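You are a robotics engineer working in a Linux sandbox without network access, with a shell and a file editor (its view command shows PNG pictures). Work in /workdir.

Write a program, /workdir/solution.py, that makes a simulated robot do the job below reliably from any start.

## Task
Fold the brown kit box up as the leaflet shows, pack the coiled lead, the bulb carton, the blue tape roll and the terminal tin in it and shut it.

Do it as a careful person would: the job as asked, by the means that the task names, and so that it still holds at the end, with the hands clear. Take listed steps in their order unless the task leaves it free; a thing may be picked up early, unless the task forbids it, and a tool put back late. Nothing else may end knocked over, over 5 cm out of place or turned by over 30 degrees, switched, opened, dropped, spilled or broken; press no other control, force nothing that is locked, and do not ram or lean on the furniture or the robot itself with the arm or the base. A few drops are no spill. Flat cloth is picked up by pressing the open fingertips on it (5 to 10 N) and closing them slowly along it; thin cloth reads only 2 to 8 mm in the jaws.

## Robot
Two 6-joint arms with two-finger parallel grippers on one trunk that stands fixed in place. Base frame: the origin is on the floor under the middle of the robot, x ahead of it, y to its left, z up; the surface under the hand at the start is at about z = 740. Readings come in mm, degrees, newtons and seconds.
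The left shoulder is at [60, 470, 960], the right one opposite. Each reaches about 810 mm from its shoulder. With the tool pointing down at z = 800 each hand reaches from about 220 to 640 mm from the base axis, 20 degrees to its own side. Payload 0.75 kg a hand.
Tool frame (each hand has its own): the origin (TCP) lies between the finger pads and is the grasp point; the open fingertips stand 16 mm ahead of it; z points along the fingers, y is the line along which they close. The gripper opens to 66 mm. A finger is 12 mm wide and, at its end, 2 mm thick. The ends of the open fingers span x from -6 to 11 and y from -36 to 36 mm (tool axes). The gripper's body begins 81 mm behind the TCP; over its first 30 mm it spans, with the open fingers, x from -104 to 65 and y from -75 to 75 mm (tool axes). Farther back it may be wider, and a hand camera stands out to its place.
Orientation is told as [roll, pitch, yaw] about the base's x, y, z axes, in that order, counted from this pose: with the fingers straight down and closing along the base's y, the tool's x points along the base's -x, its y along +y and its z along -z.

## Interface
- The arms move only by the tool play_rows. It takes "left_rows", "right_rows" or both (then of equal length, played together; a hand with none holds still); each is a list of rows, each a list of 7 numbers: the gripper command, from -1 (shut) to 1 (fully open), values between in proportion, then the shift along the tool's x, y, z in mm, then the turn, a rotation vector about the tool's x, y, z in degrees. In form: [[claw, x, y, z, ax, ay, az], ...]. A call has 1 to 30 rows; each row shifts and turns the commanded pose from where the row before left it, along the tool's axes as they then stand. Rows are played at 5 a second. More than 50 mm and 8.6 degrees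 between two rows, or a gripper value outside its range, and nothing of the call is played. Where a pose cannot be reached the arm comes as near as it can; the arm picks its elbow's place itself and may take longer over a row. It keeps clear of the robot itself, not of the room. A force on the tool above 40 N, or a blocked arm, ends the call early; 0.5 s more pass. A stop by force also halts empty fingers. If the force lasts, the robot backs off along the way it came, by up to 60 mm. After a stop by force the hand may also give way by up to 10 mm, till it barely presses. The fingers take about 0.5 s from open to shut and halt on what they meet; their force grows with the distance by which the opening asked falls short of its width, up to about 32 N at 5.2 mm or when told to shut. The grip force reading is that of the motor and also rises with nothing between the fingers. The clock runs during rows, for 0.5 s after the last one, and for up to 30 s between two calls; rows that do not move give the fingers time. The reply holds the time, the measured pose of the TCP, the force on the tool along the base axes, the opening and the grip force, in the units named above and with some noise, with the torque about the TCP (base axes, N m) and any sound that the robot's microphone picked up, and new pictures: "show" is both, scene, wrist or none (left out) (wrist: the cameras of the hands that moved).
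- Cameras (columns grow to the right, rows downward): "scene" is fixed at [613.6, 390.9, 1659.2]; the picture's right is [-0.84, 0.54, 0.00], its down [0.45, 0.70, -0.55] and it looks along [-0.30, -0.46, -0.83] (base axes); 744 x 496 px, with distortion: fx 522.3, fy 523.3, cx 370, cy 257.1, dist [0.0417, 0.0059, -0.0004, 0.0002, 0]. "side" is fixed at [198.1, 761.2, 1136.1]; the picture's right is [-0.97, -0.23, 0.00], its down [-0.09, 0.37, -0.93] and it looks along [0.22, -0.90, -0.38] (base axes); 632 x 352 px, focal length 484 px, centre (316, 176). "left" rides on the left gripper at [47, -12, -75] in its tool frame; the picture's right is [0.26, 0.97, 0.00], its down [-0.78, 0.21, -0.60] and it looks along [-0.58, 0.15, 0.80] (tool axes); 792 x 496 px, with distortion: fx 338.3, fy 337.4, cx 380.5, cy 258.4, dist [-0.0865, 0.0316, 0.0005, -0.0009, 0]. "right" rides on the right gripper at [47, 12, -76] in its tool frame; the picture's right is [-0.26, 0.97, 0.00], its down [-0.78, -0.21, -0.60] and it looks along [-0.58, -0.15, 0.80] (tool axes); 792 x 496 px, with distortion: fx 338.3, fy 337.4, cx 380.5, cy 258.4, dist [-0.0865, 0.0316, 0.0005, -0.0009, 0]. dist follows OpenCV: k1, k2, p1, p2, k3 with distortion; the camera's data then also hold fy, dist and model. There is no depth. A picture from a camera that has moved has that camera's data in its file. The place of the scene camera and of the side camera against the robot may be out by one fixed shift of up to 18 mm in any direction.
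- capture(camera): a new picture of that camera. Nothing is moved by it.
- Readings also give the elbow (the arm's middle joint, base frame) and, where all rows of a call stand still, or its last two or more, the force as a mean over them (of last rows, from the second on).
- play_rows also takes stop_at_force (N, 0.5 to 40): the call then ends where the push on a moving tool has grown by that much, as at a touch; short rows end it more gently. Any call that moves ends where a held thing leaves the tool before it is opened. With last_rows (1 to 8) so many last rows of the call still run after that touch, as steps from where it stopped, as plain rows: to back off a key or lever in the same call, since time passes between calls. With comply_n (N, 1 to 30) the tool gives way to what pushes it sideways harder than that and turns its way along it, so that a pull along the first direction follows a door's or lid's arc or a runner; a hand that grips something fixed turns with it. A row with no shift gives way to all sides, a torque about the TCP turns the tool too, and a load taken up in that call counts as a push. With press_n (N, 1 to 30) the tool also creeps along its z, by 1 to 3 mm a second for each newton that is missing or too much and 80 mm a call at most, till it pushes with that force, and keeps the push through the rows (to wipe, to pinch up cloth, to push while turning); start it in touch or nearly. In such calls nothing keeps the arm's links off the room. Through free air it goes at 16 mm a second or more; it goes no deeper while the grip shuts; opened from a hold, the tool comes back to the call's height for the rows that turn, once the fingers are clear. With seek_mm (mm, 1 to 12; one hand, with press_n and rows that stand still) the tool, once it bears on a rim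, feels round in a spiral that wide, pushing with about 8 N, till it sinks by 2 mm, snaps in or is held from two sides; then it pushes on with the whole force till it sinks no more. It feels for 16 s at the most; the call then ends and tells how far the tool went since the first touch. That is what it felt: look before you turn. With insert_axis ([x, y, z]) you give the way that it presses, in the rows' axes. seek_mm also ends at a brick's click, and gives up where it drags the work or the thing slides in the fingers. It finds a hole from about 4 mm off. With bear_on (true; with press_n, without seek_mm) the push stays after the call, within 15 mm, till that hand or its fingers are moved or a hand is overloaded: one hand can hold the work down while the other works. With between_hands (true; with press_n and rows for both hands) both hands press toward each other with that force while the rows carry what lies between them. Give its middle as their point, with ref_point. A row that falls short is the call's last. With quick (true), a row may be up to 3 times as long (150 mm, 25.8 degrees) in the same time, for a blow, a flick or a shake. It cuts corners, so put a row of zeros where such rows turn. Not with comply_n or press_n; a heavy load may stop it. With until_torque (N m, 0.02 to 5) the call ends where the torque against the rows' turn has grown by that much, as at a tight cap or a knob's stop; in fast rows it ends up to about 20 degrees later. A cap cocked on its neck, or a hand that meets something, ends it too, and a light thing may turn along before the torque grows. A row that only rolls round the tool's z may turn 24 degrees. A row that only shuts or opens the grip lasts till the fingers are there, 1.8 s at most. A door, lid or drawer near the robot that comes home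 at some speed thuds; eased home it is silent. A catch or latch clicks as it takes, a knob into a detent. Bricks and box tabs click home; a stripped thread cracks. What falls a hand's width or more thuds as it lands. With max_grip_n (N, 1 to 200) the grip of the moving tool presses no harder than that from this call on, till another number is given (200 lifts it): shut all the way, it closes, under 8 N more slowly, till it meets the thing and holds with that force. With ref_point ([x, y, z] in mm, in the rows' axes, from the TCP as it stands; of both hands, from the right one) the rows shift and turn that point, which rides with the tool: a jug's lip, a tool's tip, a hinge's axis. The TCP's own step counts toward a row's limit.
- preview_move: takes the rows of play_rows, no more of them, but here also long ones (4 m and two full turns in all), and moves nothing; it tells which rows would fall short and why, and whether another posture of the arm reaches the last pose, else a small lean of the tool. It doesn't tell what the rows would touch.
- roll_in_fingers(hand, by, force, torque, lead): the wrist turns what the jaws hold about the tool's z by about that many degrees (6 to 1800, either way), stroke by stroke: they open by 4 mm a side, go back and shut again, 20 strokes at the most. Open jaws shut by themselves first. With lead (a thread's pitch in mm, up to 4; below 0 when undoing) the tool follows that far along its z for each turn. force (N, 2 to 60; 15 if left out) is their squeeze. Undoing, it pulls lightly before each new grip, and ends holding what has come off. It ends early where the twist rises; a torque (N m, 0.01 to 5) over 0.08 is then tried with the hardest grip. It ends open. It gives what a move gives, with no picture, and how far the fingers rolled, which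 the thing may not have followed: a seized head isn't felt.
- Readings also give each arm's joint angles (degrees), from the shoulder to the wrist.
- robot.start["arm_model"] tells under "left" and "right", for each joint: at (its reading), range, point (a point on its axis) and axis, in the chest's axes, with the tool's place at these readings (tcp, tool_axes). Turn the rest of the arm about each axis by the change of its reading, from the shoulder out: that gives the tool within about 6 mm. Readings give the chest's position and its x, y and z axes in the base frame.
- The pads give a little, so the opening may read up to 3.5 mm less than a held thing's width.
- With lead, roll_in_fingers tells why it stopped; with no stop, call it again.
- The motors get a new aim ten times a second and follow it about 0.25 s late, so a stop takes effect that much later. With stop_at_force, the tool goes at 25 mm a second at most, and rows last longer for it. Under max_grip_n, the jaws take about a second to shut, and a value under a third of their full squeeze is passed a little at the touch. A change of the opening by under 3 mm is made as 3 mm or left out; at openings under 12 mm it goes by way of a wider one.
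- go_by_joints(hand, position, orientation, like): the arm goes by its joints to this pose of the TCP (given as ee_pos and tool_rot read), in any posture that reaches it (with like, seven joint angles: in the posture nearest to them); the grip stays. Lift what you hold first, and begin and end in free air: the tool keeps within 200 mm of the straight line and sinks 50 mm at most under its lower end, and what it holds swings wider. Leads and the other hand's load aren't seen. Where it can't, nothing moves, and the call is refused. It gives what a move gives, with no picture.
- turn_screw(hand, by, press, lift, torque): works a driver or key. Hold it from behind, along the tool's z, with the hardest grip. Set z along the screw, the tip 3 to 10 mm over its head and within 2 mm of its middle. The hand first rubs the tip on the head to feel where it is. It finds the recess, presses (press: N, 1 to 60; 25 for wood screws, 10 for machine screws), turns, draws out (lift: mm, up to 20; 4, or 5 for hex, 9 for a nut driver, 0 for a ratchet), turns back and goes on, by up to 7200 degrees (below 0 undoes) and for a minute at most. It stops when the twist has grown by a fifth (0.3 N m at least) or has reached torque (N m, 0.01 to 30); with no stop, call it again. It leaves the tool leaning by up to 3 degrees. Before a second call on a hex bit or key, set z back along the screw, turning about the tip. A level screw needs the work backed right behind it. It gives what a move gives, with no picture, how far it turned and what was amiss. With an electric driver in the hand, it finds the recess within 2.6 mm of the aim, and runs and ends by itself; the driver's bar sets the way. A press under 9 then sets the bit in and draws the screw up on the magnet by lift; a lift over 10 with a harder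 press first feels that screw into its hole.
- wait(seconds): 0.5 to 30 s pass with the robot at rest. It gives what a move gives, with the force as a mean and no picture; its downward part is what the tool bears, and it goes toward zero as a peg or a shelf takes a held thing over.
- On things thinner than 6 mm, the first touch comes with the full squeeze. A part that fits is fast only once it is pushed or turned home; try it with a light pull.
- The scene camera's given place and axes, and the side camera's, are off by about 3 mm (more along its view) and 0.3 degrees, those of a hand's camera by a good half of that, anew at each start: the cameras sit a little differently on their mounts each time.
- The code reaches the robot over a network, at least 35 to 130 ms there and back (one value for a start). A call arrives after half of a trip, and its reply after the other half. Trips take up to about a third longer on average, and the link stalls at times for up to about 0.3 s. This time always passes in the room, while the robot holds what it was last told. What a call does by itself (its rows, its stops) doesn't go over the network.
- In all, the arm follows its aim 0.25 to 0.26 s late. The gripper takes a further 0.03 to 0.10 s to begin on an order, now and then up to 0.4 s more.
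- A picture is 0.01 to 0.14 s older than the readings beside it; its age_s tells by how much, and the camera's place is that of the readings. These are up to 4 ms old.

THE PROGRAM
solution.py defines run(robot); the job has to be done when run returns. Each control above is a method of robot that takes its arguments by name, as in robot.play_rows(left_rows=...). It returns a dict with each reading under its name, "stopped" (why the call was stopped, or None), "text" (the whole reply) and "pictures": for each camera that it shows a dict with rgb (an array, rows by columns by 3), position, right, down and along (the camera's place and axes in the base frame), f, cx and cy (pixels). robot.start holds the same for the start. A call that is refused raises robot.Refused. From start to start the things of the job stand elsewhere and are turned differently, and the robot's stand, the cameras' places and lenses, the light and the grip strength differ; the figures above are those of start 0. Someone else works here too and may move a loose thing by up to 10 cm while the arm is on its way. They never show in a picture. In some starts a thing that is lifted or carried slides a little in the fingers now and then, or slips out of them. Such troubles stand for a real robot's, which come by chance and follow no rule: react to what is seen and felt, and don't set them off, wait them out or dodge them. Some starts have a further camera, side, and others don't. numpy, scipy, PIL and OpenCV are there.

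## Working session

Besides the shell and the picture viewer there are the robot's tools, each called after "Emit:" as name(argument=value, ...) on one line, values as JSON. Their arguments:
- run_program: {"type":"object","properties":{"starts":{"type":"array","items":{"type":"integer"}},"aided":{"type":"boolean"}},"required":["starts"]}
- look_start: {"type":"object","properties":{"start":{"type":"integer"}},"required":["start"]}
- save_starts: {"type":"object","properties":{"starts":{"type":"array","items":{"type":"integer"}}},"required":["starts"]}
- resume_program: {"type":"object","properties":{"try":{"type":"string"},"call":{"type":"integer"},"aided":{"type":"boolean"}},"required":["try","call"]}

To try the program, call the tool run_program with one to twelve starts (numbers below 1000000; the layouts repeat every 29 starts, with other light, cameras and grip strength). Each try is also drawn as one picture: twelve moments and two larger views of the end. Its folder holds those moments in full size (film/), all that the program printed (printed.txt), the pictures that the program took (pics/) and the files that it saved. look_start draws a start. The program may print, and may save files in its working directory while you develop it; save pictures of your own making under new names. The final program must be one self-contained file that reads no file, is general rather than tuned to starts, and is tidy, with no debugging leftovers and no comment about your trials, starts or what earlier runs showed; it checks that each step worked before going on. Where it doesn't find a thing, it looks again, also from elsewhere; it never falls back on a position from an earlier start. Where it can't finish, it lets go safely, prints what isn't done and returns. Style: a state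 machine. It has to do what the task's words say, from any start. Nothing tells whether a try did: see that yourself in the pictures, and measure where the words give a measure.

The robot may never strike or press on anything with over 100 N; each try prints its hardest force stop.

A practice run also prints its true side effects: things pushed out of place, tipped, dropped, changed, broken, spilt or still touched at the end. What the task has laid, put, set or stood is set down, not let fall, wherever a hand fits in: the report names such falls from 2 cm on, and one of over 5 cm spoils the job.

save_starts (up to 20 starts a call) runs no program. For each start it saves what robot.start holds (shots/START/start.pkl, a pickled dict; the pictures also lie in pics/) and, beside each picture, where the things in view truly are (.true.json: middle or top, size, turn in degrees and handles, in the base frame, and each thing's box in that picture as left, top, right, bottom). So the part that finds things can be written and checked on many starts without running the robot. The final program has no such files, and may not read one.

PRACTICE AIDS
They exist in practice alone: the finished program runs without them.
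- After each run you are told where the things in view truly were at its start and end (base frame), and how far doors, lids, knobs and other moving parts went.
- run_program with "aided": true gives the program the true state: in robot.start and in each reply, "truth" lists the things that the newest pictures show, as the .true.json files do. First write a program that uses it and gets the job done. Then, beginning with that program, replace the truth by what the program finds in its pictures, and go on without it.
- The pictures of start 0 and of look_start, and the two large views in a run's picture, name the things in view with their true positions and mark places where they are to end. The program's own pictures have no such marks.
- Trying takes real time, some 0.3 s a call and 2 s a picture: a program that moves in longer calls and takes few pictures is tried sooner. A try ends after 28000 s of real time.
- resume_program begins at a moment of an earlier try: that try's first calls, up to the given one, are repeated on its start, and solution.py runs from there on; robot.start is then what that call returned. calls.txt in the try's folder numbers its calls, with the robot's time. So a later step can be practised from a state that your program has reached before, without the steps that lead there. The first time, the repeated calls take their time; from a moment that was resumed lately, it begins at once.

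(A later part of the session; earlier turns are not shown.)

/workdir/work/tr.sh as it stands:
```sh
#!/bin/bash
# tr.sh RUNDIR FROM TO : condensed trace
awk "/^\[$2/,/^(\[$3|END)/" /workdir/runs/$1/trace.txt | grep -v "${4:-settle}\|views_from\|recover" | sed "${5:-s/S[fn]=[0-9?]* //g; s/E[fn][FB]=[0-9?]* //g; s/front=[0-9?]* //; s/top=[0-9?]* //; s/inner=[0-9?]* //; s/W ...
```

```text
truly, at the end (base frame, mm): brown kit box middle [387.0, 4.0, 741.0], turned -180.0 degrees; coiled lead middle [418.0, 31.0, 753.0], turned 168.0 degrees; brown kit box inside top [387.0, 2.0, 742.0], turned -180.0 degrees; bulb carton middle [348.0, 35.0, 756.0], turned 91.0 degrees; blue tape roll middle [418.0, -29.0, 752.0], turned 108.0 degrees; terminal tin middle [352.0, -34.0, 753.0], turned -150.0 degrees; brown kit box wall top middle [387.0, 87.0, 794.0], turned to 89.1 degrees (shut 90.0, open 0.0); brown kit box lid flap middle [387.0, 79.0, 777.0], turned to 88.8 degrees (shut 90.0, open 0.0); brown kit box front wall middle [387.0, 89.0, 768.0], turned to 89.5 degrees (shut 90.0, open 0.0); brown kit box right front ear middle [330.0, 86.0, 768.0], turned to 89.6 degrees (shut 90.0, open 0.0); brown kit box inner wall middle [387.0, 83.0, 768.0], turned to 90.1 degrees (shut 90.0, open 0.0); brown kit box left front ear middle [444.0, 87.0, 767.0], turned to 89.6 degrees (shut 90.0, open 0.0); brown kit box lid middle [387.0, -3.0, 796.0], turned to 90.7 degrees (shut 90.0, open 0.0); brown kit box back wall middle [387.0, -83.0, 768.0], turned to 87.5 degrees (shut 90.0, open 0.0); brown kit box right back ear middle [329.0, -80.0, 768.0], turned to 89.5 degrees (shut 90.0, open 0.0); brown kit box right lid wing middle [305.0, 1.0, 776.0], turned to 90.0 degrees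 (shut 90.0, open 0.0)
truly, parts that move: brown kit box right front ear turns from 90 (shut) to 0 (open) degrees: -0 at the start, -28.8 to 140 on the way, 89.6 at the end; brown kit box inner wall turns from 90 (shut) to 0 (open) degrees: -0 at the start, -3.8 to 106.7 on the way, 90.1 at the end; brown kit box right back ear turns from 90 (shut) to 0 (open) degrees: 0 at the start, -28.7 to 143.3 on the way, 89.5 at the end; brown kit box wall top turns from 90 (shut) to 0 (open) degrees: -0 at the start, -0.1 to 99.9 on the way, 89.1 at the end; brown kit box front wall turns from 90 (shut) to 0 (open) degrees: -0 at the start, -1.1 to 90.6 on the way, 89.5 at the end; brown kit box right side turns from 90 (shut) to 0 (open) degrees: -0 at the start, -5.9 to 148.6 on the way, 89.2 at the end; brown kit box back wall turns from 90 (shut) to 0 (open) degrees: -0 at the start, -0.4 to 88.6 on the way, 87.5 at the end; brown kit box right lid wing turns from 90 (shut) to 0 (open) degrees: 0 at the start, 0 to 152.1 on the way, 90 at the end
make room: the hand missed the coiled lead

start 89: the program ran to its end; ended at 1293 s after 627 calls; force stops 1, the hardest at 40 N; side effects: none; picture: runs/058_start89/film.png
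truly, at the start (base frame, mm): brown kit box middle [471.0, -1.0, 741.0], turned -170.0 degrees; coiled lead middle [353.0, 231.0, 750.0], turned 61.0 degrees; brown kit box inside top [471.0, -2.0, 742.0], turned -170.0 degrees; bulb carton middle [546.0, 299.0, 754.0], turned 90.0 degrees; blue tape roll middle [651.0, 183.0, 749.0], turned -3.0 degrees; terminal tin middle [384.0, -410.0, 750.0], turned 160.0 degrees; brown kit box right back ear middle [380.0, -130.0, 741.0], turned to 0.0 degrees (shut 90.0, open 0.0); brown kit box right side middle [360.0, -20.0, 741.0], turned to -0.0 degrees (shut 90.0, open 0.0); brown kit box right lid wing middle [409.0, -238.0, 741.0], turned to 0.0 degrees (shut 90.0, open 0.0); folded blue t-shirt middle [473.0, 738.0, 769.0], turned -89.0 degrees; brown kit box back wall middle [491.0, -111.0, 741.0], turned to -0.0 degrees (shut 90.0, open 0.0); folded blue t-shirt middle [480.0, 741.0, 749.0], turned -91.0 degrees; brown kit box lid middle [509.0, -217.0, 741.0], turned to 0.0 degrees (shut 90.0, open 0.0); brown kit box right front ear middle [341.0, 90.0, 741.0], turned to -0.0 degrees (shut 90.0, open 0.0); brown kit box front wall middle [452.0, 110.0, 741.0], turned to -0.0 degrees (shut 90.0, open 0.0); brown kit box lid flap middle [527.0, -318.0, 741.0], turned to 0.0 degrees (shut 90.0, open 0.0)
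truly, at the end (base frame, mm): brown kit box middle [386.0, 7.0, 741.0], turned -179.0 degrees; coiled lead middle [415.0, 38.0, 753.0], turned 15.0 degrees; brown kit box inside top [386.0, 6.0, 742.0], turned -179.0 degrees; bulb carton middle [347.0, 38.0, 756.0], turned 91.0 degrees; blue tape roll middle [419.0, -27.0, 752.0], turned -66.0 degrees; terminal tin middle [355.0, -32.0, 753.0], turned 61.0 degrees; brown kit box wall top middle [384.0, 90.0, 794.0], turned to 87.4 degrees (shut 90.0, open 0.0); brown kit box front wall middle [384.0, 93.0, 768.0], turned to 89.5 degrees (shut 90.0, open 0.0); brown kit box lid flap middle [384.0, 83.0, 771.0], turned to 86.0 degrees (shut 90.0, open 0.0); brown kit box right front ear middle [327.0, 89.0, 768.0], turned to 89.6 degrees (shut 90.0, open 0.0); brown kit box inner wall middle [384.0, 87.0, 768.0], turned to 93.1 degrees (shut 90.0, open 0.0); brown kit box left front ear middle [441.0, 91.0, 767.0], turned to 89.6 degrees (shut 90.0, open 0.0); brown kit box lid middle [386.0, 1.0, 793.0], turned to 92.5 degrees (shut 90.0, open 0.0); brown kit box back wall middle [387.0, -80.0, 768.0], turned to 87.7 degrees (shut 90.0, open 0.0); brown kit box right lid wing middle [304.0, 2.0, 773.0], turned to 92.5 degrees (shut 90.0, open 0.0); brown kit box right side middle [299.0, 5.0, 768.0], turned to 89.7 degrees (shut 90.0, open 0.0)
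truly, parts that move: brown kit box right back ear turns from 90 (shut) to 0 (open) degrees: 0 at the start, -34.8 to 141.5 on the way, 89.5 at the end; brown kit box right side turns from 90 (shut) to 0 (open) degrees: -0 at the start, -11.7 to 149.7 on the way, 89.7 at the end; brown kit box right lid wing turns from 90 (shut) to 0 (open) degrees: 0 at the start, 0 to 156.1 on the way, 92.5 at the end; brown kit box back wall turns from 90 (shut) to 0 (open) degrees: -0 at the start, -0.5 to 87.8 on the way, 87.7 at the end; brown kit box lid turns from 90 (shut) to 0 (open) degrees: 0 at the start, -0.6 to 92.5 on the way, 92.5 at the end; brown kit box right front ear turns from 90 (shut) to 0 (open) degrees: -0 at the start, -34.8 to 140.4 on the way, 89.6 at the end; brown kit box front wall turns from 90 (shut) to 0 (open) degrees: -0 at the start, -0.7 to 90.5 on the way, 89.5 at the end; brown kit box lid flap turns from 90 (shut) to 0 (open) degrees: 0 at the start, 0 to 104.9 on the way, 86 at the end
raise the far side: stopped in row 4 (left hand): the force on the tool passed its limit at 40 N (the readings are from after the stop); the commanded pose is now the measured one

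start 92: the program ran to its end; ended at 1317 s after 591 calls; force stops 0; side effects: none; picture: runs/058_start92/film.png
truly, at the start (base frame, mm): brown kit box middle [413.0, 9.0, 741.0], turned 179.0 degrees; coiled lead middle [277.0, 240.0, 750.0], turned 178.0 degrees; brown kit box inside top [413.0, 8.0, 742.0], turned 179.0 degrees; bulb carton middle [526.0, 295.0, 754.0], turned -119.0 degrees; blue tape roll middle [604.0, 184.0, 749.0], turned 116.0 degrees; terminal tin middle [328.0, -432.0, 750.0], turned 172.0 degrees; brown kit box right back ear middle [299.0, -101.0, 741.0], turned to 0.0 degrees (shut 90.0, open 0.0); brown kit box back wall middle [411.0, -103.0, 741.0], turned to -0.0 degrees (shut 90.0, open 0.0); brown kit box right side middle [300.0, 11.0, 741.0], turned to -0.0 degrees (shut 90.0, open 0.0); brown kit box inner wall middle [416.0, 179.0, 741.0], turned to -0.0 degrees (shut 90.0, open 0.0); brown kit box wall top middle [415.0, 150.0, 741.0], turned to -0.0 degrees (shut 90.0, open 0.0); brown kit box right lid wing middle [306.0, -212.0, 741.0], turned to 0.0 degrees (shut 90.0, open 0.0); brown kit box right front ear middle [302.0, 123.0, 741.0], turned to -0.0 degrees (shut 90.0, open 0.0); brown kit box lid middle [409.0, -210.0, 741.0], turned to 0.0 degrees (shut 90.0, open 0.0); brown kit box front wall middle [415.0, 121.0, 741.0], turned to -0.0 degrees (shut 90.0, open 0.0); brown kit box left back ear middle [524.0, -104.0, 741.0], turned to 0.0 degrees (shut 90.0, open 0.0)
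truly, at the end (base frame, mm): brown kit box middle [387.0, 5.0, 741.0], turned -179.0 degrees; coiled lead middle [418.0, 35.0, 753.0], turned 137.0 degrees; brown kit box inside top [387.0, 3.0, 742.0], turned -179.0 degrees; bulb carton middle [347.0, 36.0, 756.0], turned 91.0 degrees; blue tape roll middle [419.0, -32.0, 752.0], turned -127.0 degrees; terminal tin middle [355.0, -38.0, 753.0], turned 75.0 degrees; brown kit box wall top middle [386.0, 88.0, 794.0], turned to 88.6 degrees (shut 90.0, open 0.0); brown kit box lid flap middle [386.0, 81.0, 772.0], turned to 86.3 degrees (shut 90.0, open 0.0); brown kit box front wall middle [386.0, 91.0, 768.0], turned to 89.5 degrees (shut 90.0, open 0.0); brown kit box inner wall middle [386.0, 85.0, 768.0], turned to 91.9 degrees (shut 90.0, open 0.0); brown kit box right front ear middle [329.0, 87.0, 768.0], turned to 89.6 degrees (shut 90.0, open 0.0); brown kit box left front ear middle [443.0, 89.0, 767.0], turned to 89.6 degrees (shut 90.0, open 0.0); brown kit box lid middle [387.0, -1.0, 794.0], turned to 92.2 degrees (shut 90.0, open 0.0); brown kit box back wall middle [388.0, -82.0, 768.0], turned to 87.6 degrees (shut 90.0, open 0.0); brown kit box right back ear middle [330.0, -79.0, 768.0], turned to 89.5 degrees (shut 90.0, open 0.0); brown kit box right lid wing middle [305.0, 1.0, 773.0], turned to 91.9 degrees (shut 90.0, open 0.0)
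truly, parts that move: brown kit box right back ear turns from 90 (shut) to 0 (open) degrees: 0 at the start, -30.5 to 142.3 on the way, 89.5 at the end; brown kit box back wall turns from 90 (shut) to 0 (open) degrees: -0 at the start, -0.6 to 89.7 on the way, 87.6 at the end; brown kit box right side turns from 90 (shut) to 0 (open) degrees: -0 at the start, -10.7 to 148.7 on the way, 89.6 at the end; brown kit box inner wall turns from 90 (shut) to 0 (open) degrees: -0 at the start, -3.6 to 107.7 on the way, 91.9 at the end; brown kit box wall top turns from 90 (shut) to 0 (open) degrees: -0 at the start, -0.1 to 99.9 on the way, 88.6 at the end; brown kit box right lid wing turns from 90 (shut) to 0 (open) degrees: 0 at the start, 0 to 154.5 on the way, 91.9 at the end; brown kit box right front ear turns from 90 (shut) to 0 (open) degrees: -0 at the start, -30.5 to 139.8 on the way, 89.6 at the end; brown kit box lid turns from 90 (shut) to 0 (open) degrees: 0 at the start, -0.9 to 92.2 on the way, 92.2 at the end
make room: the bulb carton has been moved

start 93: the program ran to its end; ended at 1290 s after 590 calls; force stops 0; side effects: none; picture: runs/058_start93/film.png
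truly, at the start (base frame, mm): brown kit box middle [389.0, -33.0, 741.0], turned 168.0 degrees; coiled lead middle [360.0, 330.0, 750.0], turned -69.0 degrees; brown kit box inside top [389.0, -34.0, 742.0], turned 168.0 degrees; bulb carton middle [621.0, 232.0, 754.0], turned -60.0 degrees; blue tape roll middle [591.0, 149.0, 749.0], turned -4.0 degrees; terminal tin middle [387.0, -462.0, 750.0], turned 150.0 degrees; brown kit box back wall middle [365.0, -142.0, 741.0], turned to -0.0 degrees (shut 90.0, open 0.0); brown kit box right back ear middle [256.0, -118.0, 741.0], turned to 0.0 degrees (shut 90.0, open 0.0); brown kit box right side middle [279.0, -9.0, 741.0], turned to -0.0 degrees (shut 90.0, open 0.0); brown kit box left back ear middle [475.0, -166.0, 741.0], turned to 0.0 degrees (shut 90.0, open 0.0); brown kit box left side middle [499.0, -57.0, 741.0], turned to -0.0 degrees (shut 90.0, open 0.0); brown kit box lid middle [342.0, -247.0, 741.0], turned to 0.0 degrees (shut 90.0, open 0.0); brown kit box front wall middle [413.0, 76.0, 741.0], turned to -0.0 degrees (shut 90.0, open 0.0); brown kit box right lid wing middle [241.0, -229.0, 741.0], turned to 0.0 degrees (shut 90.0, open 0.0); brown kit box right front ear middle [303.0, 101.0, 741.0], turned to -0.0 degrees (shut 90.0, open 0.0); brown kit box wall top middle [419.0, 105.0, 741.0], turned to -0.0 degrees (shut 90.0, open 0.0)
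truly, at the end (base frame, mm): brown kit box middle [383.0, 1.0, 741.0], turned -180.0 degrees; coiled lead middle [412.0, 29.0, 753.0], turned -127.0 degrees; brown kit box inside top [383.0, 0.0, 742.0], turned -180.0 degrees; bulb carton middle [345.0, 30.0, 756.0], turned -90.0 degrees; blue tape roll middle [416.0, -38.0, 752.0], turned 117.0 degrees; terminal tin middle [349.0, -37.0, 753.0], turned 59.0 degrees; brown kit box wall top middle [383.0, 84.0, 794.0], turned to 85.1 degrees (shut 90.0, open 0.0); brown kit box lid flap middle [383.0, 77.0, 773.0], turned to 87.0 degrees (shut 90.0, open 0.0); brown kit box front wall middle [383.0, 87.0, 768.0], turned to 89.5 degrees (shut 90.0, open 0.0); brown kit box right front ear middle [326.0, 84.0, 768.0], turned to 89.6 degrees (shut 90.0, open 0.0); brown kit box inner wall middle [383.0, 81.0, 768.0], turned to 94.9 degrees (shut 90.0, open 0.0); brown kit box left front ear middle [441.0, 84.0, 768.0], turned to 89.6 degrees (shut 90.0, open 0.0); brown kit box back wall middle [383.0, -86.0, 768.0], turned to 87.6 degrees (shut 90.0, open 0.0); brown kit box lid middle [383.0, -5.0, 794.0], turned to 91.9 degrees (shut 90.0, open 0.0); brown kit box right back ear middle [326.0, -82.0, 768.0], turned to 89.5 degrees (shut 90.0, open 0.0); brown kit box left back ear middle [441.0, -82.0, 768.0], turned to 89.5 degrees (shut 90.0, open 0.0)
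truly, parts that move: brown kit box back wall turns from 90 (shut) to 0 (open) degrees: -0 at the start, -0.6 to 90.5 on the way, 87.6 at the end; brown kit box right back ear turns from 90 (shut) to 0 (open) degrees: 0 at the start, -27.7 to 143.3 on the way, 89.5 at the end; brown kit box right side turns from 90 (shut) to 0 (open) degrees: -0 at the start, -9.1 to 148.2 on the way, 89.5 at the end; brown kit box left back ear turns from 90 (shut) to 0 (open) degrees: 0 at the start, -29.3 to 147.6 on the way, 89.5 at the end; brown kit box left side turns from 90 (shut) to 0 (open) degrees: -0 at the start, -0 to 148.5 on the way, 89.4 at the end; brown kit box lid turns from 90 (shut) to 0 (open) degrees: 0 at the start, -1 to 91.9 on the way, 91.9 at the end; brown kit box front wall turns from 90 (shut) to 0 (open) degrees: -0 at the start, -0.1 to 90.5 on the way, 89.5 at the end; brown kit box right lid wing turns from 90 (shut) to 0 (open) degrees: 0 at the start, 0 to 151.4 on the way, 90.1 at the end

start 96: the program ran to its end; ended at 1309 s after 590 calls; force stops 0; side effects: none; picture: runs/058_start96/film.png
truly, at the start (base frame, mm): brown kit box middle [467.0, -98.0, 741.0], turned 177.0 degrees; coiled lead middle [320.0, 284.0, 750.0], turned -162.0 degrees; brown kit box inside top [467.0, -99.0, 742.0], turned 177.0 degrees; bulb carton middle [655.0, 202.0, 754.0], turned -172.0 degrees; blue tape roll middle [424.0, 295.0, 749.0], turned 99.0 degrees; terminal tin middle [449.0, -506.0, 750.0], turned -154.0 degrees; brown kit box right back ear middle [349.0, -203.0, 741.0], turned to 0.0 degrees (shut 90.0, open 0.0); brown kit box back wall middle [461.0, -210.0, 741.0], turned to -0.0 degrees (shut 90.0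, open 0.0); brown kit box right front ear middle [361.0, 20.0, 741.0], turned to -0.0 degrees (shut 90.0, open 0.0); brown kit box right side middle [355.0, -92.0, 741.0], turned to -0.0 degrees (shut 90.0, open 0.0); brown kit box right lid wing middle [352.0, -315.0, 741.0], turned to 0.0 degrees (shut 90.0, open 0.0); brown kit box lid middle [455.0, -317.0, 741.0], turned to 0.0 degrees (shut 90.0, open 0.0); brown kit box inner wall middle [477.0, 72.0, 741.0], turned to -0.0 degrees (shut 90.0, open 0.0); brown kit box wall top middle [475.0, 43.0, 741.0], turned to -0.0 degrees (shut 90.0, open 0.0); brown kit box front wall middle [473.0, 14.0, 741.0], turned to -0.0 degrees (shut 90.0, open 0.0); brown kit box left back ear middle [573.0, -216.0, 741.0], turned to 0.0 degrees (shut 90.0, open 0.0)
truly, at the end (base frame, mm): brown kit box middle [380.0, 5.0, 741.0], turned -179.0 degrees; coiled lead middle [409.0, 34.0, 753.0], turned 145.0 degrees; brown kit box inside top [380.0, 3.0, 742.0], turned -179.0 degrees; bulb carton middle [341.0, 33.0, 756.0], turned 91.0 degrees; blue tape roll middle [411.0, -28.0, 752.0], turned -143.0 degrees; terminal tin middle [347.0, -36.0, 753.0], turned 122.0 degrees; brown kit box wall top middle [379.0, 88.0, 794.0], turned to 90.6 degrees (shut 90.0, open 0.0); brown kit box lid flap middle [379.0, 81.0, 775.0], turned to 87.2 degrees (shut 90.0, open 0.0); brown kit box front wall middle [379.0, 90.0, 768.0], turned to 89.5 degrees (shut 90.0, open 0.0); brown kit box right front ear middle [322.0, 87.0, 768.0], turned to 89.6 degrees (shut 90.0, open 0.0); brown kit box inner wall middle [379.0, 85.0, 768.0], turned to 89.9 degrees (shut 90.0, open 0.0); brown kit box left front ear middle [436.0, 88.0, 768.0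], turned to 89.6 degrees (shut 90.0, open 0.0); brown kit box lid middle [380.0, -2.0, 795.0], turned to 91.2 degrees (shut 90.0, open 0.0); brown kit box back wall middle [381.0, -82.0, 768.0], turned to 87.6 degrees (shut 90.0, open 0.0); brown kit box right back ear middle [323.0, -79.0, 768.0], turned to 89.5 degrees (shut 90.0, open 0.0); brown kit box right lid wing middle [298.0, 1.0, 775.0], turned to 90.9 degrees (shut 90.0, open 0.0)
truly, parts that move: brown kit box right back ear turns from 90 (shut) to 0 (open) degrees: 0 at the start, -27.7 to 143.9 on the way, 89.5 at the end; brown kit box back wall turns from 90 (shut) to 0 (open) degrees: -0 at the start, -0.4 to 90.5 on the way, 87.6 at the end; brown kit box right front ear turns from 90 (shut) to 0 (open) degrees: -0 at the start, -27.7 to 140 on the way, 89.6 at the end; brown kit box right side turns from 90 (shut) to 0 (open) degrees: -0 at the start, -13.3 to 148.1 on the way, 89.3 at the end; brown kit box right lid wing turns from 90 (shut) to 0 (open) degrees: 0 at the start, 0 to 153 on the way, 90.9 at the end; brown kit box lid turns from 90 (shut) to 0 (open) degrees: 0 at the start, -1.6 to 91.3 on the way, 91.2 at the end; brown kit box inner wall turns from 90 (shut) to 0 (open) degrees: -0 at the start, -3.6 to 108.4 on the way, 89.9 at the end; brown kit box wall top turns from 90 (shut) to 0 (open) degrees: -0 at the start, -0.5 to 100 on the way, 90.6 at the end

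start 111: the program ran to its end; ended at 1092 s after 564 calls; force stops 1, the hardest at 40 N; side effects: none; picture: runs/058_start111/film.png
truly, at the start (base frame, mm): brown kit box middle [432.0, -51.0, 741.0], turned 173.0 degrees; coiled lead middle [551.0, 259.0, 750.0], turned -21.0 degrees; brown kit box inside top [432.0, -53.0, 742.0], turned 173.0 degrees; bulb carton middle [468.0, 216.0, 754.0], turned 120.0 degrees; blue tape roll middle [344.0, 300.0, 749.0], turned -144.0 degrees; terminal tin middle [590.0, -418.0, 750.0], turned -132.0 degrees; brown kit box back wall middle [418.0, -162.0, 741.0], turned to -0.0 degrees (shut 90.0, open 0.0); brown kit box right back ear middle [307.0, -148.0, 741.0], turned to 0.0 degrees (shut 90.0, open 0.0); brown kit box lid middle [405.0, -269.0, 741.0], turned to 0.0 degrees (shut 90.0, open 0.0); brown kit box right lid wing middle [303.0, -260.0, 741.0], turned to 0.0 degrees (shut 90.0, open 0.0); brown kit box right side middle [320.0, -37.0, 741.0], turned to -0.0 degrees (shut 90.0, open 0.0); brown kit box left back ear middle [530.0, -176.0, 741.0], turned to 0.0 degrees (shut 90.0, open 0.0); brown kit box left lid wing middle [507.0, -285.0, 741.0], turned to 0.0 degrees (shut 90.0, open 0.0); brown kit box left side middle [544.0, -65.0, 741.0], turned to -0.0 degrees (shut 90.0, open 0.0); brown kit box lid flap middle [393.0, -371.0, 741.0], turned to 0.0 degrees (shut 90.0, open 0.0); brown kit box right front ear middle [335.0, 74.0, 741.0], turned to -0.0 degrees (shut 90.0, open 0.0)
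truly, at the end (base frame, mm): brown kit box middle [387.0, -84.0, 741.0], turned 173.0 degrees; coiled lead middle [522.0, 336.0, 750.0], turned -14.0 degrees; brown kit box inside top [387.0, -85.0, 743.0], turned 173.0 degrees; bulb carton middle [449.0, 398.0, 754.0], turned 140.0 degrees; blue tape roll middle [358.0, 410.0, 749.0], turned -124.0 degrees; terminal tin middle [590.0, -418.0, 750.0], turned -132.0 degrees; brown kit box lid flap middle [349.0, -404.0, 741.0], turned to 0.0 degrees (shut 90.0, open 0.0); brown kit box lid middle [361.0, -302.0, 741.0], turned to 0.0 degrees (shut 90.0, open 0.0); brown kit box right lid wing middle [259.0, -293.0, 741.0], turned to 0.0 degrees (shut 90.0, open 0.0); brown kit box left lid wing middle [463.0, -318.0, 742.0], turned to 0.9 degrees (shut 90.0, open 0.0); brown kit box right back ear middle [318.0, -161.0, 769.0], turned to 85.8 degrees (shut 90.0, open 0.0); brown kit box back wall middle [374.0, -195.0, 741.0], turned to -0.1 degrees (shut 90.0, open 0.0); brown kit box left back ear middle [436.0, -174.0, 769.0], turned to 87.1 degrees (shut 90.0, open 0.0); brown kit box right side middle [300.0, -73.0, 768.0], turned to 85.7 degrees (shut 90.0, open 0.0); brown kit box inner wall middle [404.0, 56.0, 780.0], turned to 63.1 degrees (shut 90.0, open 0.0); brown kit box left side middle [474.0, -94.0, 768.0], turned to 87.7 degrees (shut 90.0, open 0.0)
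truly, parts that move: brown kit box back wall turns from 90 (shut) to 0 (open) degrees: -0 at the start, -0.8 to 3.7 on the way, -0.1 at the end; brown kit box right back ear turns from 90 (shut) to 0 (open) degrees: 0 at the start, -27.7 to 145.5 on the way, 85.8 at the end; brown kit box lid turns from 90 (shut) to 0 (open) degrees: 0 at the start, -0.1 to 0.1 on the way, 0 at the end; brown kit box right lid wing turns from 90 (shut) to 0 (open) degrees: 0 at the start, 0 to 0.1 on the way, 0 at the end; brown kit box right side turns from 90 (shut) to 0 (open) degrees: -0 at the start, -10.3 to 147.6 on the way, 85.7 at the end; brown kit box left back ear turns from 90 (shut) to 0 (open) degrees: 0 at the start, -36.8 to 147.7 on the way, 87.1 at the end; brown kit box left lid wing turns from 90 (shut) to 0 (open) degrees: 0 at the start, 0 to 1.4 on the way, 0.9 at the end; brown kit box left side turns from 90 (shut) to 0 (open) degrees: -0 at the start, -0 to 150.3 on the way, 87.7 at the end
latch the front wall: stopped in row 1 (left hand): the force on the tool passed its limit at 40 N (the readings are from after the stop); the commanded pose is now the measured one
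latch the front wall: the tabs haven't clicked home
latch the front wall: the tabs haven't clicked home
latch the front wall: the box isn't to be seen
latch the front wall: the box isn't to be seen
Not done: latch the front wall; raise the far wing; raise the near wing; raise the flap; stand the wings up; pack the coiled lead; pack the bulb carton; pack the blue tape roll; pack the terminal tin; lift the lid; shut the box
```

```bash
cd /workdir; for r in 86 84 111; do echo "== $r"; bash work/tr.sh 058_start$r "10 " "12_1" "settle\|stops so" "s/zz//;" | awk '/look/&&!s{s=1} s' | cut -c1-170; done; echo; bash work/tr.sh 058_start93 "11 " "13" "settle\|stops so" "s/zz//;" | cut -c1-170
```

```text
== 86
 look 280: moved [-2.6 1. -0.7] err [ 3.1 -0.3 -0.2] ['285/0.007'] | Sf=88 Sn=87 EfF=83 EnF=81 EfB=89 EnB=85 top=15
[11 @280 618s] roll the front wall in
 281 roll_in.raise_front.hold.go | B [ 7.7 65.6 138.8] m[-1.4 -0.1 0.9] w0.0
 282 roll_in.raise_front.hold.go | B [ 0.4 26. 15.7] m[ 0.4 -0. -0.8] w0.0
 283 roll_in.raise_front.hold | B [-0.2 25.7 3.6] m[-0.2 -0.3 2.1] w0.0
 284 roll_in.raise_front.hold.bear | B [-0.9 24.7 2.7] m[-0.9 -1.3 1.2] w0.0
 285 roll_in.raise_front.take_box.go | F [ -2.9 -187.3 24.6] m[-2.9 3.6 1.1] w57.3
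 290 roll_in.raise_front.take_box | F [ -1.5 -160.9 23.3] m[-1.5 -2. -0.2] w57.4
 293 roll_in.raise_front.take_box.pinch.grip | F [ 2. -157.1 22.7] m[ 2. 1.7 -0.8] w1.5
 294 roll_in.raise_front | F [ 1. -81.5 77.9] m[ 1. 0.9 -4.5] w1.5
 296 roll_in.raise_front | F [ 0.7 -117.7 70.7] m[ 0.7 4.2 -0.4] w1.5
 297 roll_in.raise_front.let_go.grip | F [ -1.7 -119.1 74.7] m[-1.7 2.7 3.6] w66.0
 298 roll_in.raise_front.let_go | F [ -6.7 -121.7 118.4] m[-2.8 2.5 2.6] w66.0
 299 roll_in.go | F [ -17.5 -164.9 45.5] m[-2.5 3.1 1.5] w14.1
 300 roll_in.stroke | F [-18.5 -76. 63.2] m[-3.5 0.1 0.6] w55.5
 301 roll_in.stroke | F [-17.3 -67.8 35.5] m[-2.3 -1.4 0.2] w56.4
 302 roll_in.stroke | F [-19. -70.6 27.7] m[-4. -1.8 1.9] w42.9
 303 roll_in.stroke | F [-19.2 -73.9 22. ] m[-4.2 -0.7 1.7] w29.8
 304 roll_in.stroke | F [-19.6 -78.1 19.9] m[-4.6 0.6 3.8] w19.2
 305 roll_in | F [-20.1 -77.6 18.2] m[-5.1 -1.6 7.2] w20.6
 306 roll_in.close_wall.grip | F [-20.3 -77.7 18.2] m[-5.3 -1.7 7.2] w20.1
 307 roll_in.close_wall | F [-22.1 -81.8 19.5] m[-7.1 -5.8 5.5] w9.6
 308 roll_in.close_wall | F [-22.3 -82.9 18.5] m[-7.3 -1.7 4.5] w8.5
 309 roll_in.close_wall.grip | F [-18.4 -79.8 14.6] m[-3.4 1.4 0.6] w29.8
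 310 roll_in.close_wall.shift | F [-16.2 -79.8 83. ] m[-1.2 1.4 4. ] w29.8
[12 @310 684s] latch the front wall
 311 latch.press_wall.hold.go | F [-17.7 -79.1 64.4] m[-2.7 2.4 1.4] w0.0
 316 latch.press_wall.hold | F [-15.1 -81.2 55.8] m[-0.1 0.3 0.8] w0.0
 317 latch.press_wall.hold.bear | F [-15.2 -81.3 55.6] m[-0.2 0.2 0.6] w0.0
 318 latch.press_wall.let_up.bear | F [-15.1 -81.2 55.8] m[-0.1 0.3 0.8] w0.0
 319 latch.press_wall.let_up.shift | F [-13.3 -82.4 75.7] m[ 1.7 -0.9 0.7] w0.0
 320 latch.wipe_wall.go | F [-13.4 -83.1 71.5] m[ 1.6 -0.6 0.5] w28.1
 321 latch.wipe_wall | F [-13.6 -82.3 27.5] m[1.4 0.2 1.5] w28.1
 323 latch.wipe_wall.grip | F [-14.4 -83. 23.1] m[ 0.6 -0.5 -2.9] w8.1
 324 latch.wipe_wall.bear | F [-12.6 -83.5 13.7] m[ 2.4 -1. -12.3] w8.4
 325 latch.wipe_wall.bear | F [-11.1 -84.4 13.5] m[ 3.9 -1.9 -12.5] w7.4
 326 latch.wipe_wall.grip | F [-12.5 -85.3 13.7] m[ 2.5 -2.8 -12.3] w28.4
 327 latch.wipe_wall.shift | F [-16. -82.3 74.6] m[-1. 0.2 -1.4] w28.4
 328 latch.press_wall.hold.go | F [-47.1 -82.2 62.1] m[-2.1 -0.7 -0.9] w0.0
 332 latch.press_wall.hold | F [-45.6 -81.8 55.7] m[-0.6 -0.3 0.7] w0.0
 333 latch.press_wall.hold.bear | F [-45.8 -81.5 55.2] m[-0.8 -0. 0.2] w0.0
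 334 latch.press_wall.let_up.bear | F [-45.8 -81.5 55.3] m[-0.8 -0. 0.3] w0.0
 335 latch.press_wall.let_up.shift | F [-44.4 -81. 74.6] m[ 0.6 0.5 -0.4] w0.0
 336 latch.wipe_wall.go | F [-43.3 -82.1 68.7] m[ 1.7 0.4 -2.3] w28.1
 339 latch.wipe_wall | F [-47.3 -82.9 24.7] m[-2.3 -0.4 -1.3] w28.1
 346 latch.wipe_wall.grip | F [-45.9 -82.5 26.6] m[-0.9 -0. 0.6] w9.9
 347 latch.wipe_wall.bear | F [-45.2 -82.5 22.2] m[-0.2 0. -3.8] w10.4
 348 latch.wipe_wall.bear | F [-44.7 -82.4 21.4] m[ 0.3 0.1 -4.6] w9.9
 349 latch.wipe_wall.grip | F [-43.9 -81. 21.2] m[ 1.1 1.5 -4.8] w27.9
 350 latch.wipe_wall.shift | F [-41.9 -79.7 78.2] m[3.1 2.8 2.2] w27.7
 351 latch.press_wall.hold.go | F [ 44.6 -80.5 63.8] m[-0.4 1. 0.8] w0.0
 352 latch.press_wall.hold | F [ 44.5 -80.5 56.5] m[-0.5 1. 1.5] w0.0
 353 latch.press_wall.hold.bear | F [ 44.2 -80.1 54.6] m[-0.8 1.4 -0.4] w0.0
 354 latch.press_wall.let_up.bear | F [ 45.3 -81.5 54.8] m[ 0.3 0. -0.2] w0.0
 355 latch.press_wall.let_up.shift | F [ 45.4 -81.8 78. ] m[ 0.4 -0.3 3. ] w0.0
 356 latch.wipe_wall.go | F [ 45.4 -82.3 72.5] m[0.4 0.2 1.5] w28.1
 STOPPED 357 stopped in row 5 (left hand): the force on the tool passed its limit at 41 N (the readings are from after the stop); the commanded pose is now the measured o
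 357 latch.wipe_wall | F [ 43.5 -77.3 52.5] m[0. 0. 0.] w28.9
 TROUBLE 357 stopped in row 5 (left hand): the force on the tool passed its limit at 41 N (the readings are from after the stop); the commanded pose is now the measured o
 look 367: moved [ -3.3 -24.5 -0.7] err [ 3.1 -23.7 0.1] ['197/0.023'] | Sf=90 Sn=88 EfF=88 EnF=86 EfB=89 EnB=84 front=48 top=56 inner=56
[12_1 @367 774s] latch the front wall
== 84
 look 308: moved [-0.9 0.5 -0.5] err [ 3.1 -0. 0.6] ['345/0.008'] | Sf=87 Sn=88 EfF=82 EnF=82 EfB=89 EnB=87 inner=16
[11 @308 682s] roll the front wall in
 309 roll_in.raise_front.hold.go | B [ 7.8 68.4 136.6] m[ 0.3 2.6 -1.2] w0.0
 310 roll_in.raise_front.hold.go | B [-1.5 27.9 18.4] m[-1.5 1.9 1.9] w0.0
 315 roll_in.raise_front.hold | B [-2.1 25.8 3.2] m[-2.1 -0.2 1.7] w0.0
 316 roll_in.raise_front.hold.bear | B [-2.6 25.5 2.7] m[-2.6 -0.5 1.2] w0.0
 317 roll_in.raise_front.take_box.go | F [ -0.5 -188. 24.5] m[-0.5 2.9 0.9] w58.0
 320 roll_in.raise_front.take_box | F [ -3.5 -158.5 23.4] m[-3.5 0.3 -0.2] w58.0
 324 roll_in.raise_front.take_box.pinch.grip | F [ -0.2 -160.2 24. ] m[-0.2 -1.4 0.4] w1.4
 325 roll_in.raise_front | F [ 0.3 -81.4 83. ] m[0.3 1. 0.5] w1.4
 327 roll_in.raise_front | F [ -0.3 -119.8 73.6] m[-0.3 2. 2.5] w1.4
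 328 roll_in.raise_front.let_go.grip | F [ 0.9 -119.2 73.1] m[0.9 2.7 2. ] w65.9
 329 roll_in.raise_front.let_go | F [ -3.6 -123.9 117.6] m[0.3 0.3 1.7] w65.9
 330 roll_in.go | F [ -15.8 -165.4 45.3] m[-0.8 2.6 1.3] w14.0
 331 roll_in.stroke | F [-17.2 -76.2 64. ] m[-2.2 -0.1 1.4] w55.4
 332 roll_in.stroke | F [-17.2 -67.7 36. ] m[-2.2 -1.3 0.7] w55.4
 333 roll_in.stroke | F [-17.3 -69.2 26.6] m[-2.3 -0.5 0.8] w43.2
 334 roll_in.stroke | F [-17.2 -71.2 25.1] m[-2.2 2. 4.8] w30.6
 335 roll_in.stroke | F [-17.2 -75.7 22.5] m[-2.2 3. 6.4] w20.2
 336 roll_in | F [-18.6 -78.3 12.7] m[-3.6 -2.3 1.7] w16.9
 337 roll_in.close_wall.grip | F [-19.2 -81.8 10.2] m[-4.2 -5.8 -0.8] w7.2
 338 roll_in.close_wall | F [-14.9 -82.5 11.3] m[ 0.1 -0.1 -2.7] w9.4
 339 roll_in.close_wall | F [-16. -84.2 12.5] m[-1. -2.9 -1.5] w7.2
 340 roll_in.close_wall.grip | F [-15.4 -79.1 14.6] m[-0.4 2.2 0.6] w30.2
 341 roll_in.close_wall.shift | F [-15.4 -78.9 80.9] m[-0.4 2.4 1.9] w30.2
[12 @341 755s] latch the front wall
 342 latch.press_wall.hold.go | F [-16.9 -82.2 62.5] m[-1.9 -0.7 -0.5] w0.0
 349 latch.press_wall.hold | F [-13.6 -80.3 56.2] m[1.4 1.2 1.2] w0.0
 350 latch.press_wall.hold.bear | F [-13.5 -79.5 53.8] m[ 1.5 2. -1.2] w0.0
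 351 latch.press_wall.let_up.bear | F [-13.5 -79.5 54. ] m[ 1.5 2. -1. ] w0.0
 352 latch.press_wall.let_up.shift | F [-14.4 -79.2 74.7] m[ 0.6 2.3 -0.3] w0.0
 353 latch.wipe_wall.go | F [-15.2 -78.7 71.4] m[-0.2 3.8 0.4] w28.1
 356 latch.wipe_wall | F [-16.6 -81.6 50. ] m[-1.6 0.9 24. ] w29.9
 STOPPED 357 stopped in row 1 (left hand): the force on the tool passed its limit at 40 N (the readings are from after the stop); the commanded pose is now the measured o
 357 latch.wipe_wall.grip | F [-16.9 -81.9 50.9] m[0. 0. 0.] w28.4
 TROUBLE 357 stopped in row 1 (left hand): the force on the tool passed its limit at 40 N (the readings are from after the stop); the commanded pose is now the measured o
 look 367: moved [ -0.6 -28.2 -0.9] err [ 3.1 -27.1 0.6] ['221/0.043'] | Sf=90 Sn=89 EfF=88 EnF=86 EfB=89 EnB=87 front=43 top=32 inner=71
[12_1 @367 794s] latch the front wall
== 111
 look 284: moved [-4.4 1.6 -0.4] err [-3.7 -4.1 0.9] ['317/0.008'] | Sf=86 Sn=88 EfF=83 EnF=79 EfB=88 EnB=87 inner=17
[11 @284 639s] roll the front wall in
 285 roll_in.raise_front.hold.go | B [ 5.3 66.3 136.5] m[-1.9 0.9 -1.4] w0.0
 286 roll_in.raise_front.hold.go | B [-2.5 26.1 15.8] m[-2.5 0.1 -0.7] w0.0
 291 roll_in.raise_front.hold | B [-1.1 24.7 3.8] m[-1.1 -1.3 2.3] w0.0
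 292 roll_in.raise_front.hold.bear | B [-1.6 23.8 3.4] m[-1.6 -2.2 1.9] w0.0
 293 roll_in.raise_front.take_box.go | F [ -2.4 -187.8 22.4] m[-2.4 3. -1.2] w58.2
 300 roll_in.raise_front.take_box | F [ -3.7 -159.1 26.2] m[-3.7 -0.2 2.6] w58.2
 304 roll_in.raise_front.take_box.pinch.grip | F [ -0.2 -159.8 22.9] m[-0.2 -0.9 -0.7] w1.2
 305 roll_in.raise_front | F [ -1.4 -81.4 82.3] m[-1.4 0.9 -0.2] w1.2
 307 roll_in.raise_front | F [ -2.1 -119.1 73.5] m[-2.1 2.8 2.4] w1.2
 308 roll_in.raise_front.let_go.grip | F [ -1.4 -120.5 73.1] m[-1.4 1.4 2. ] w65.8
 309 roll_in.raise_front.let_go | F [ -3.7 -122.2 115.1] m[ 0.2 2. -0.8] w65.8
 310 roll_in.go | F [ -17.1 -165.2 44.3] m[-2.1 2.8 0.3] w13.5
 311 roll_in.stroke | F [-19.2 -76.6 62. ] m[-4.2 -0.5 -0.6] w56.0
 312 roll_in.stroke | F [-18.6 -67.6 34.8] m[-3.6 -1.1 -0.5] w56.0
 STOPPED 313 stopped in row 3 (left hand): the held thing left the tool; the commanded pose is now the measured one
 313 roll_in.stroke | F [-19.7 -67.1 32.2] m[0. 0. 0.] w42.2
 314 roll_in.stroke | F [-19.9 -68.2 29.1] m[-4.9 0.5 3.3] w42.0 | B [-2.6 24.2 3.3] m[-0.2 0.1 -0. ] w0.0
 315 roll_in.stroke | F [-19.8 -70.9 27.6] m[-4.8 2.2 7.3] w30.5
 316 roll_in.stroke | F [-19.9 -74.9 25.5] m[-4.9 3.8 9.4] w21.2
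 317 roll_in | F [-21.3 -77.7 19.1] m[-6.3 -1.7 8.1] w17.5
 318 roll_in.close_wall.grip | F [-22.2 -81.5 15.5] m[-7.2 -5.5 4.5] w7.5
 319 roll_in.close_wall | F [-18.7 -81.5 15.9] m[-3.7 0.8 1.9] w9.5
 320 roll_in.close_wall | F [-18.3 -84.4 15.1] m[-3.3 -3.1 1.1] w7.2
 321 roll_in.close_wall.grip | F [-18.3 -83.2 14.7] m[-3.3 -1.9 0.7] w30.5
 322 roll_in.close_wall.shift | F [-14.6 -80.1 80.7] m[0.4 1.2 1.7] w30.2
[12 @322 718s] latch the front wall
 323 latch.press_wall.hold.go | F [-18.6 -80. 65.4] m[-3.6 1.5 2.4] w0.0
 329 latch.press_wall.hold | F [-16.6 -80.4 57.8] m[-1.6 1.1 2.8] w0.0
 330 latch.press_wall.hold.bear | F [-16.9 -80.2 56.1] m[-1.9 1.3 1.1] w0.0
 331 latch.press_wall.let_up.bear | F [-16.2 -80.8 56.2] m[-1.2 0.7 1.2] w0.0
 332 latch.press_wall.let_up.shift | F [-15.3 -82.3 76.6] m[-0.3 -0.8 1.6] w0.0
 333 latch.wipe_wall.go | F [-15.2 -83.3 72. ] m[-0.2 -0.8 1. ] w28.0
 334 latch.wipe_wall | F [-17.9 -80.5 50.9] m[-2.9 2. 24.9] w29.5
 STOPPED 335 stopped in row 1 (left hand): the force on the tool passed its limit at 40 N (the readings are from after the stop); the commanded pose is now the measured o
 335 latch.wipe_wall.grip | F [-19. -81.5 51. ] m[0. 0. 0.] w27.0
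 TROUBLE 335 stopped in row 1 (left hand): the force on the tool passed its limit at 40 N (the readings are from after the stop); the commanded pose is now the measured o
 look 345: moved [ -3.2 -32.3 -1.2] err [ -3. -34.3 0.7] ['230/0.029'] | Sf=89 Sn=88 EfF=86 EnF=84 EfB=88 EnB=87 front=41 top=32 inner=71
[12_1 @345 759s] latch the front wall


[11 @273 642s] roll the front wall in
 274 roll_in.raise_front.hold.go | B [ 7.3 65.9 136. ] m[ 0.8 0.2 -1.8] w0.0
 275 roll_in.raise_front.hold.go | B [ 0.6 25.1 17.4] m[ 0.6 -0.9 0.9] w0.0
 276 roll_in.raise_front.hold | B [ 1.5 23.8 4. ] m[ 1.5 -2.2 2.5] w0.0
 277 roll_in.raise_front.hold.bear | B [ 1.1 23.3 3.5] m[ 1.1 -2.7 2. ] w0.0
 278 roll_in.raise_front.take_box.go | F [ -3.2 -188.5 27.1] m[-3.2 2.3 3.5] w57.9
 284 roll_in.raise_front.take_box | F [ -1.5 -161.3 21.8] m[-1.5 -2.5 -1.8] w57.9
 289 roll_in.raise_front.take_box.pinch.grip | F [ -1.3 -158.2 23.7] m[-1.3 0.7 0.2] w1.6
 290 roll_in.raise_front | F [ -0.6 -83.2 79.5] m[-0.6 -0.9 -2.9] w1.6
 292 roll_in.raise_front | F [ -0.7 -119. 71.8] m[-0.7 2.8 0.7] w1.6
 293 roll_in.raise_front.let_go.grip | F [ -0.6 -119.5 73.8] m[-0.6 2.3 2.7] w65.9
 294 roll_in.raise_front.let_go | F [ -3.5 -125.4 118. ] m[ 0.4 -1.2 2.1] w65.9
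 295 roll_in.go | F [ -17.5 -167.8 48.3] m[-2.5 0.2 4.3] w14.4
 296 roll_in.stroke | F [-19. -77.4 65.2] m[-4. -1.3 2.7] w55.4
 297 roll_in.stroke | F [-17.3 -67.4 37.9] m[-2.3 -1. 2.6] w54.7
 298 roll_in.stroke | F [-18.9 -71.8 27.3] m[-3.9 -3. 1.5] w43.5
 299 roll_in.stroke | F [-18.1 -74.4 21.2] m[-3.1 -1.2 0.9] w28.8
 300 roll_in.stroke | F [-18.2 -78.3 19. ] m[-3.2 0.3 2.9] w19.5
 301 roll_in | F [-18.8 -78. 17.7] m[-3.8 -2. 6.7] w20.8
 302 roll_in.close_wall.grip | F [-18.8 -78.1 17.7] m[-3.8 -2.1 6.7] w20.2
 303 roll_in.close_wall | F [-20.1 -81.1 19.1] m[-5.1 -5.2 5.1] w13.1
 304 roll_in.close_wall | F [-20.3 -81.1 19.3] m[-5.3 -1.7 5.3] w13.8
 305 roll_in.close_wall | F [-20.5 -82.4 19.3] m[-5.5 -3.3 5.3] w9.6
 TEXT 306 heard: click, click
 306 roll_in.close_wall | F [-20.6 -83.9 18. ] m[-5.6 -2.7 4. ] w8.0
 307 roll_in.close_wall.grip | F [-17.1 -80.6 16.5] m[-2.1 0.6 2.5] w29.8
 308 roll_in.close_wall.shift | F [-17.8 -78.2 78.3] m[-2.8 3. -0.7] w29.8
[12 @308 716s] latch the front wall
 309 latch.let_up.bear | B [-0.4 22. 3.7] m[-0.4 -4. 2.2] w0.0
 310 latch.let_up.shift | B [ 1. 23.9 25.6] m[ 1. -2.1 4.1] w0.0
 look 315: moved [-1.5 -1.6 -0.1] err [ 1.8 -1.5 0.6] ['315/0.009'] | Sf=90 Sn=90 EfF=90 EnF=90 EfB=88 EnB=86 front=90 top=84 inner=96
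[13 @315 734s] raise the far wing
```

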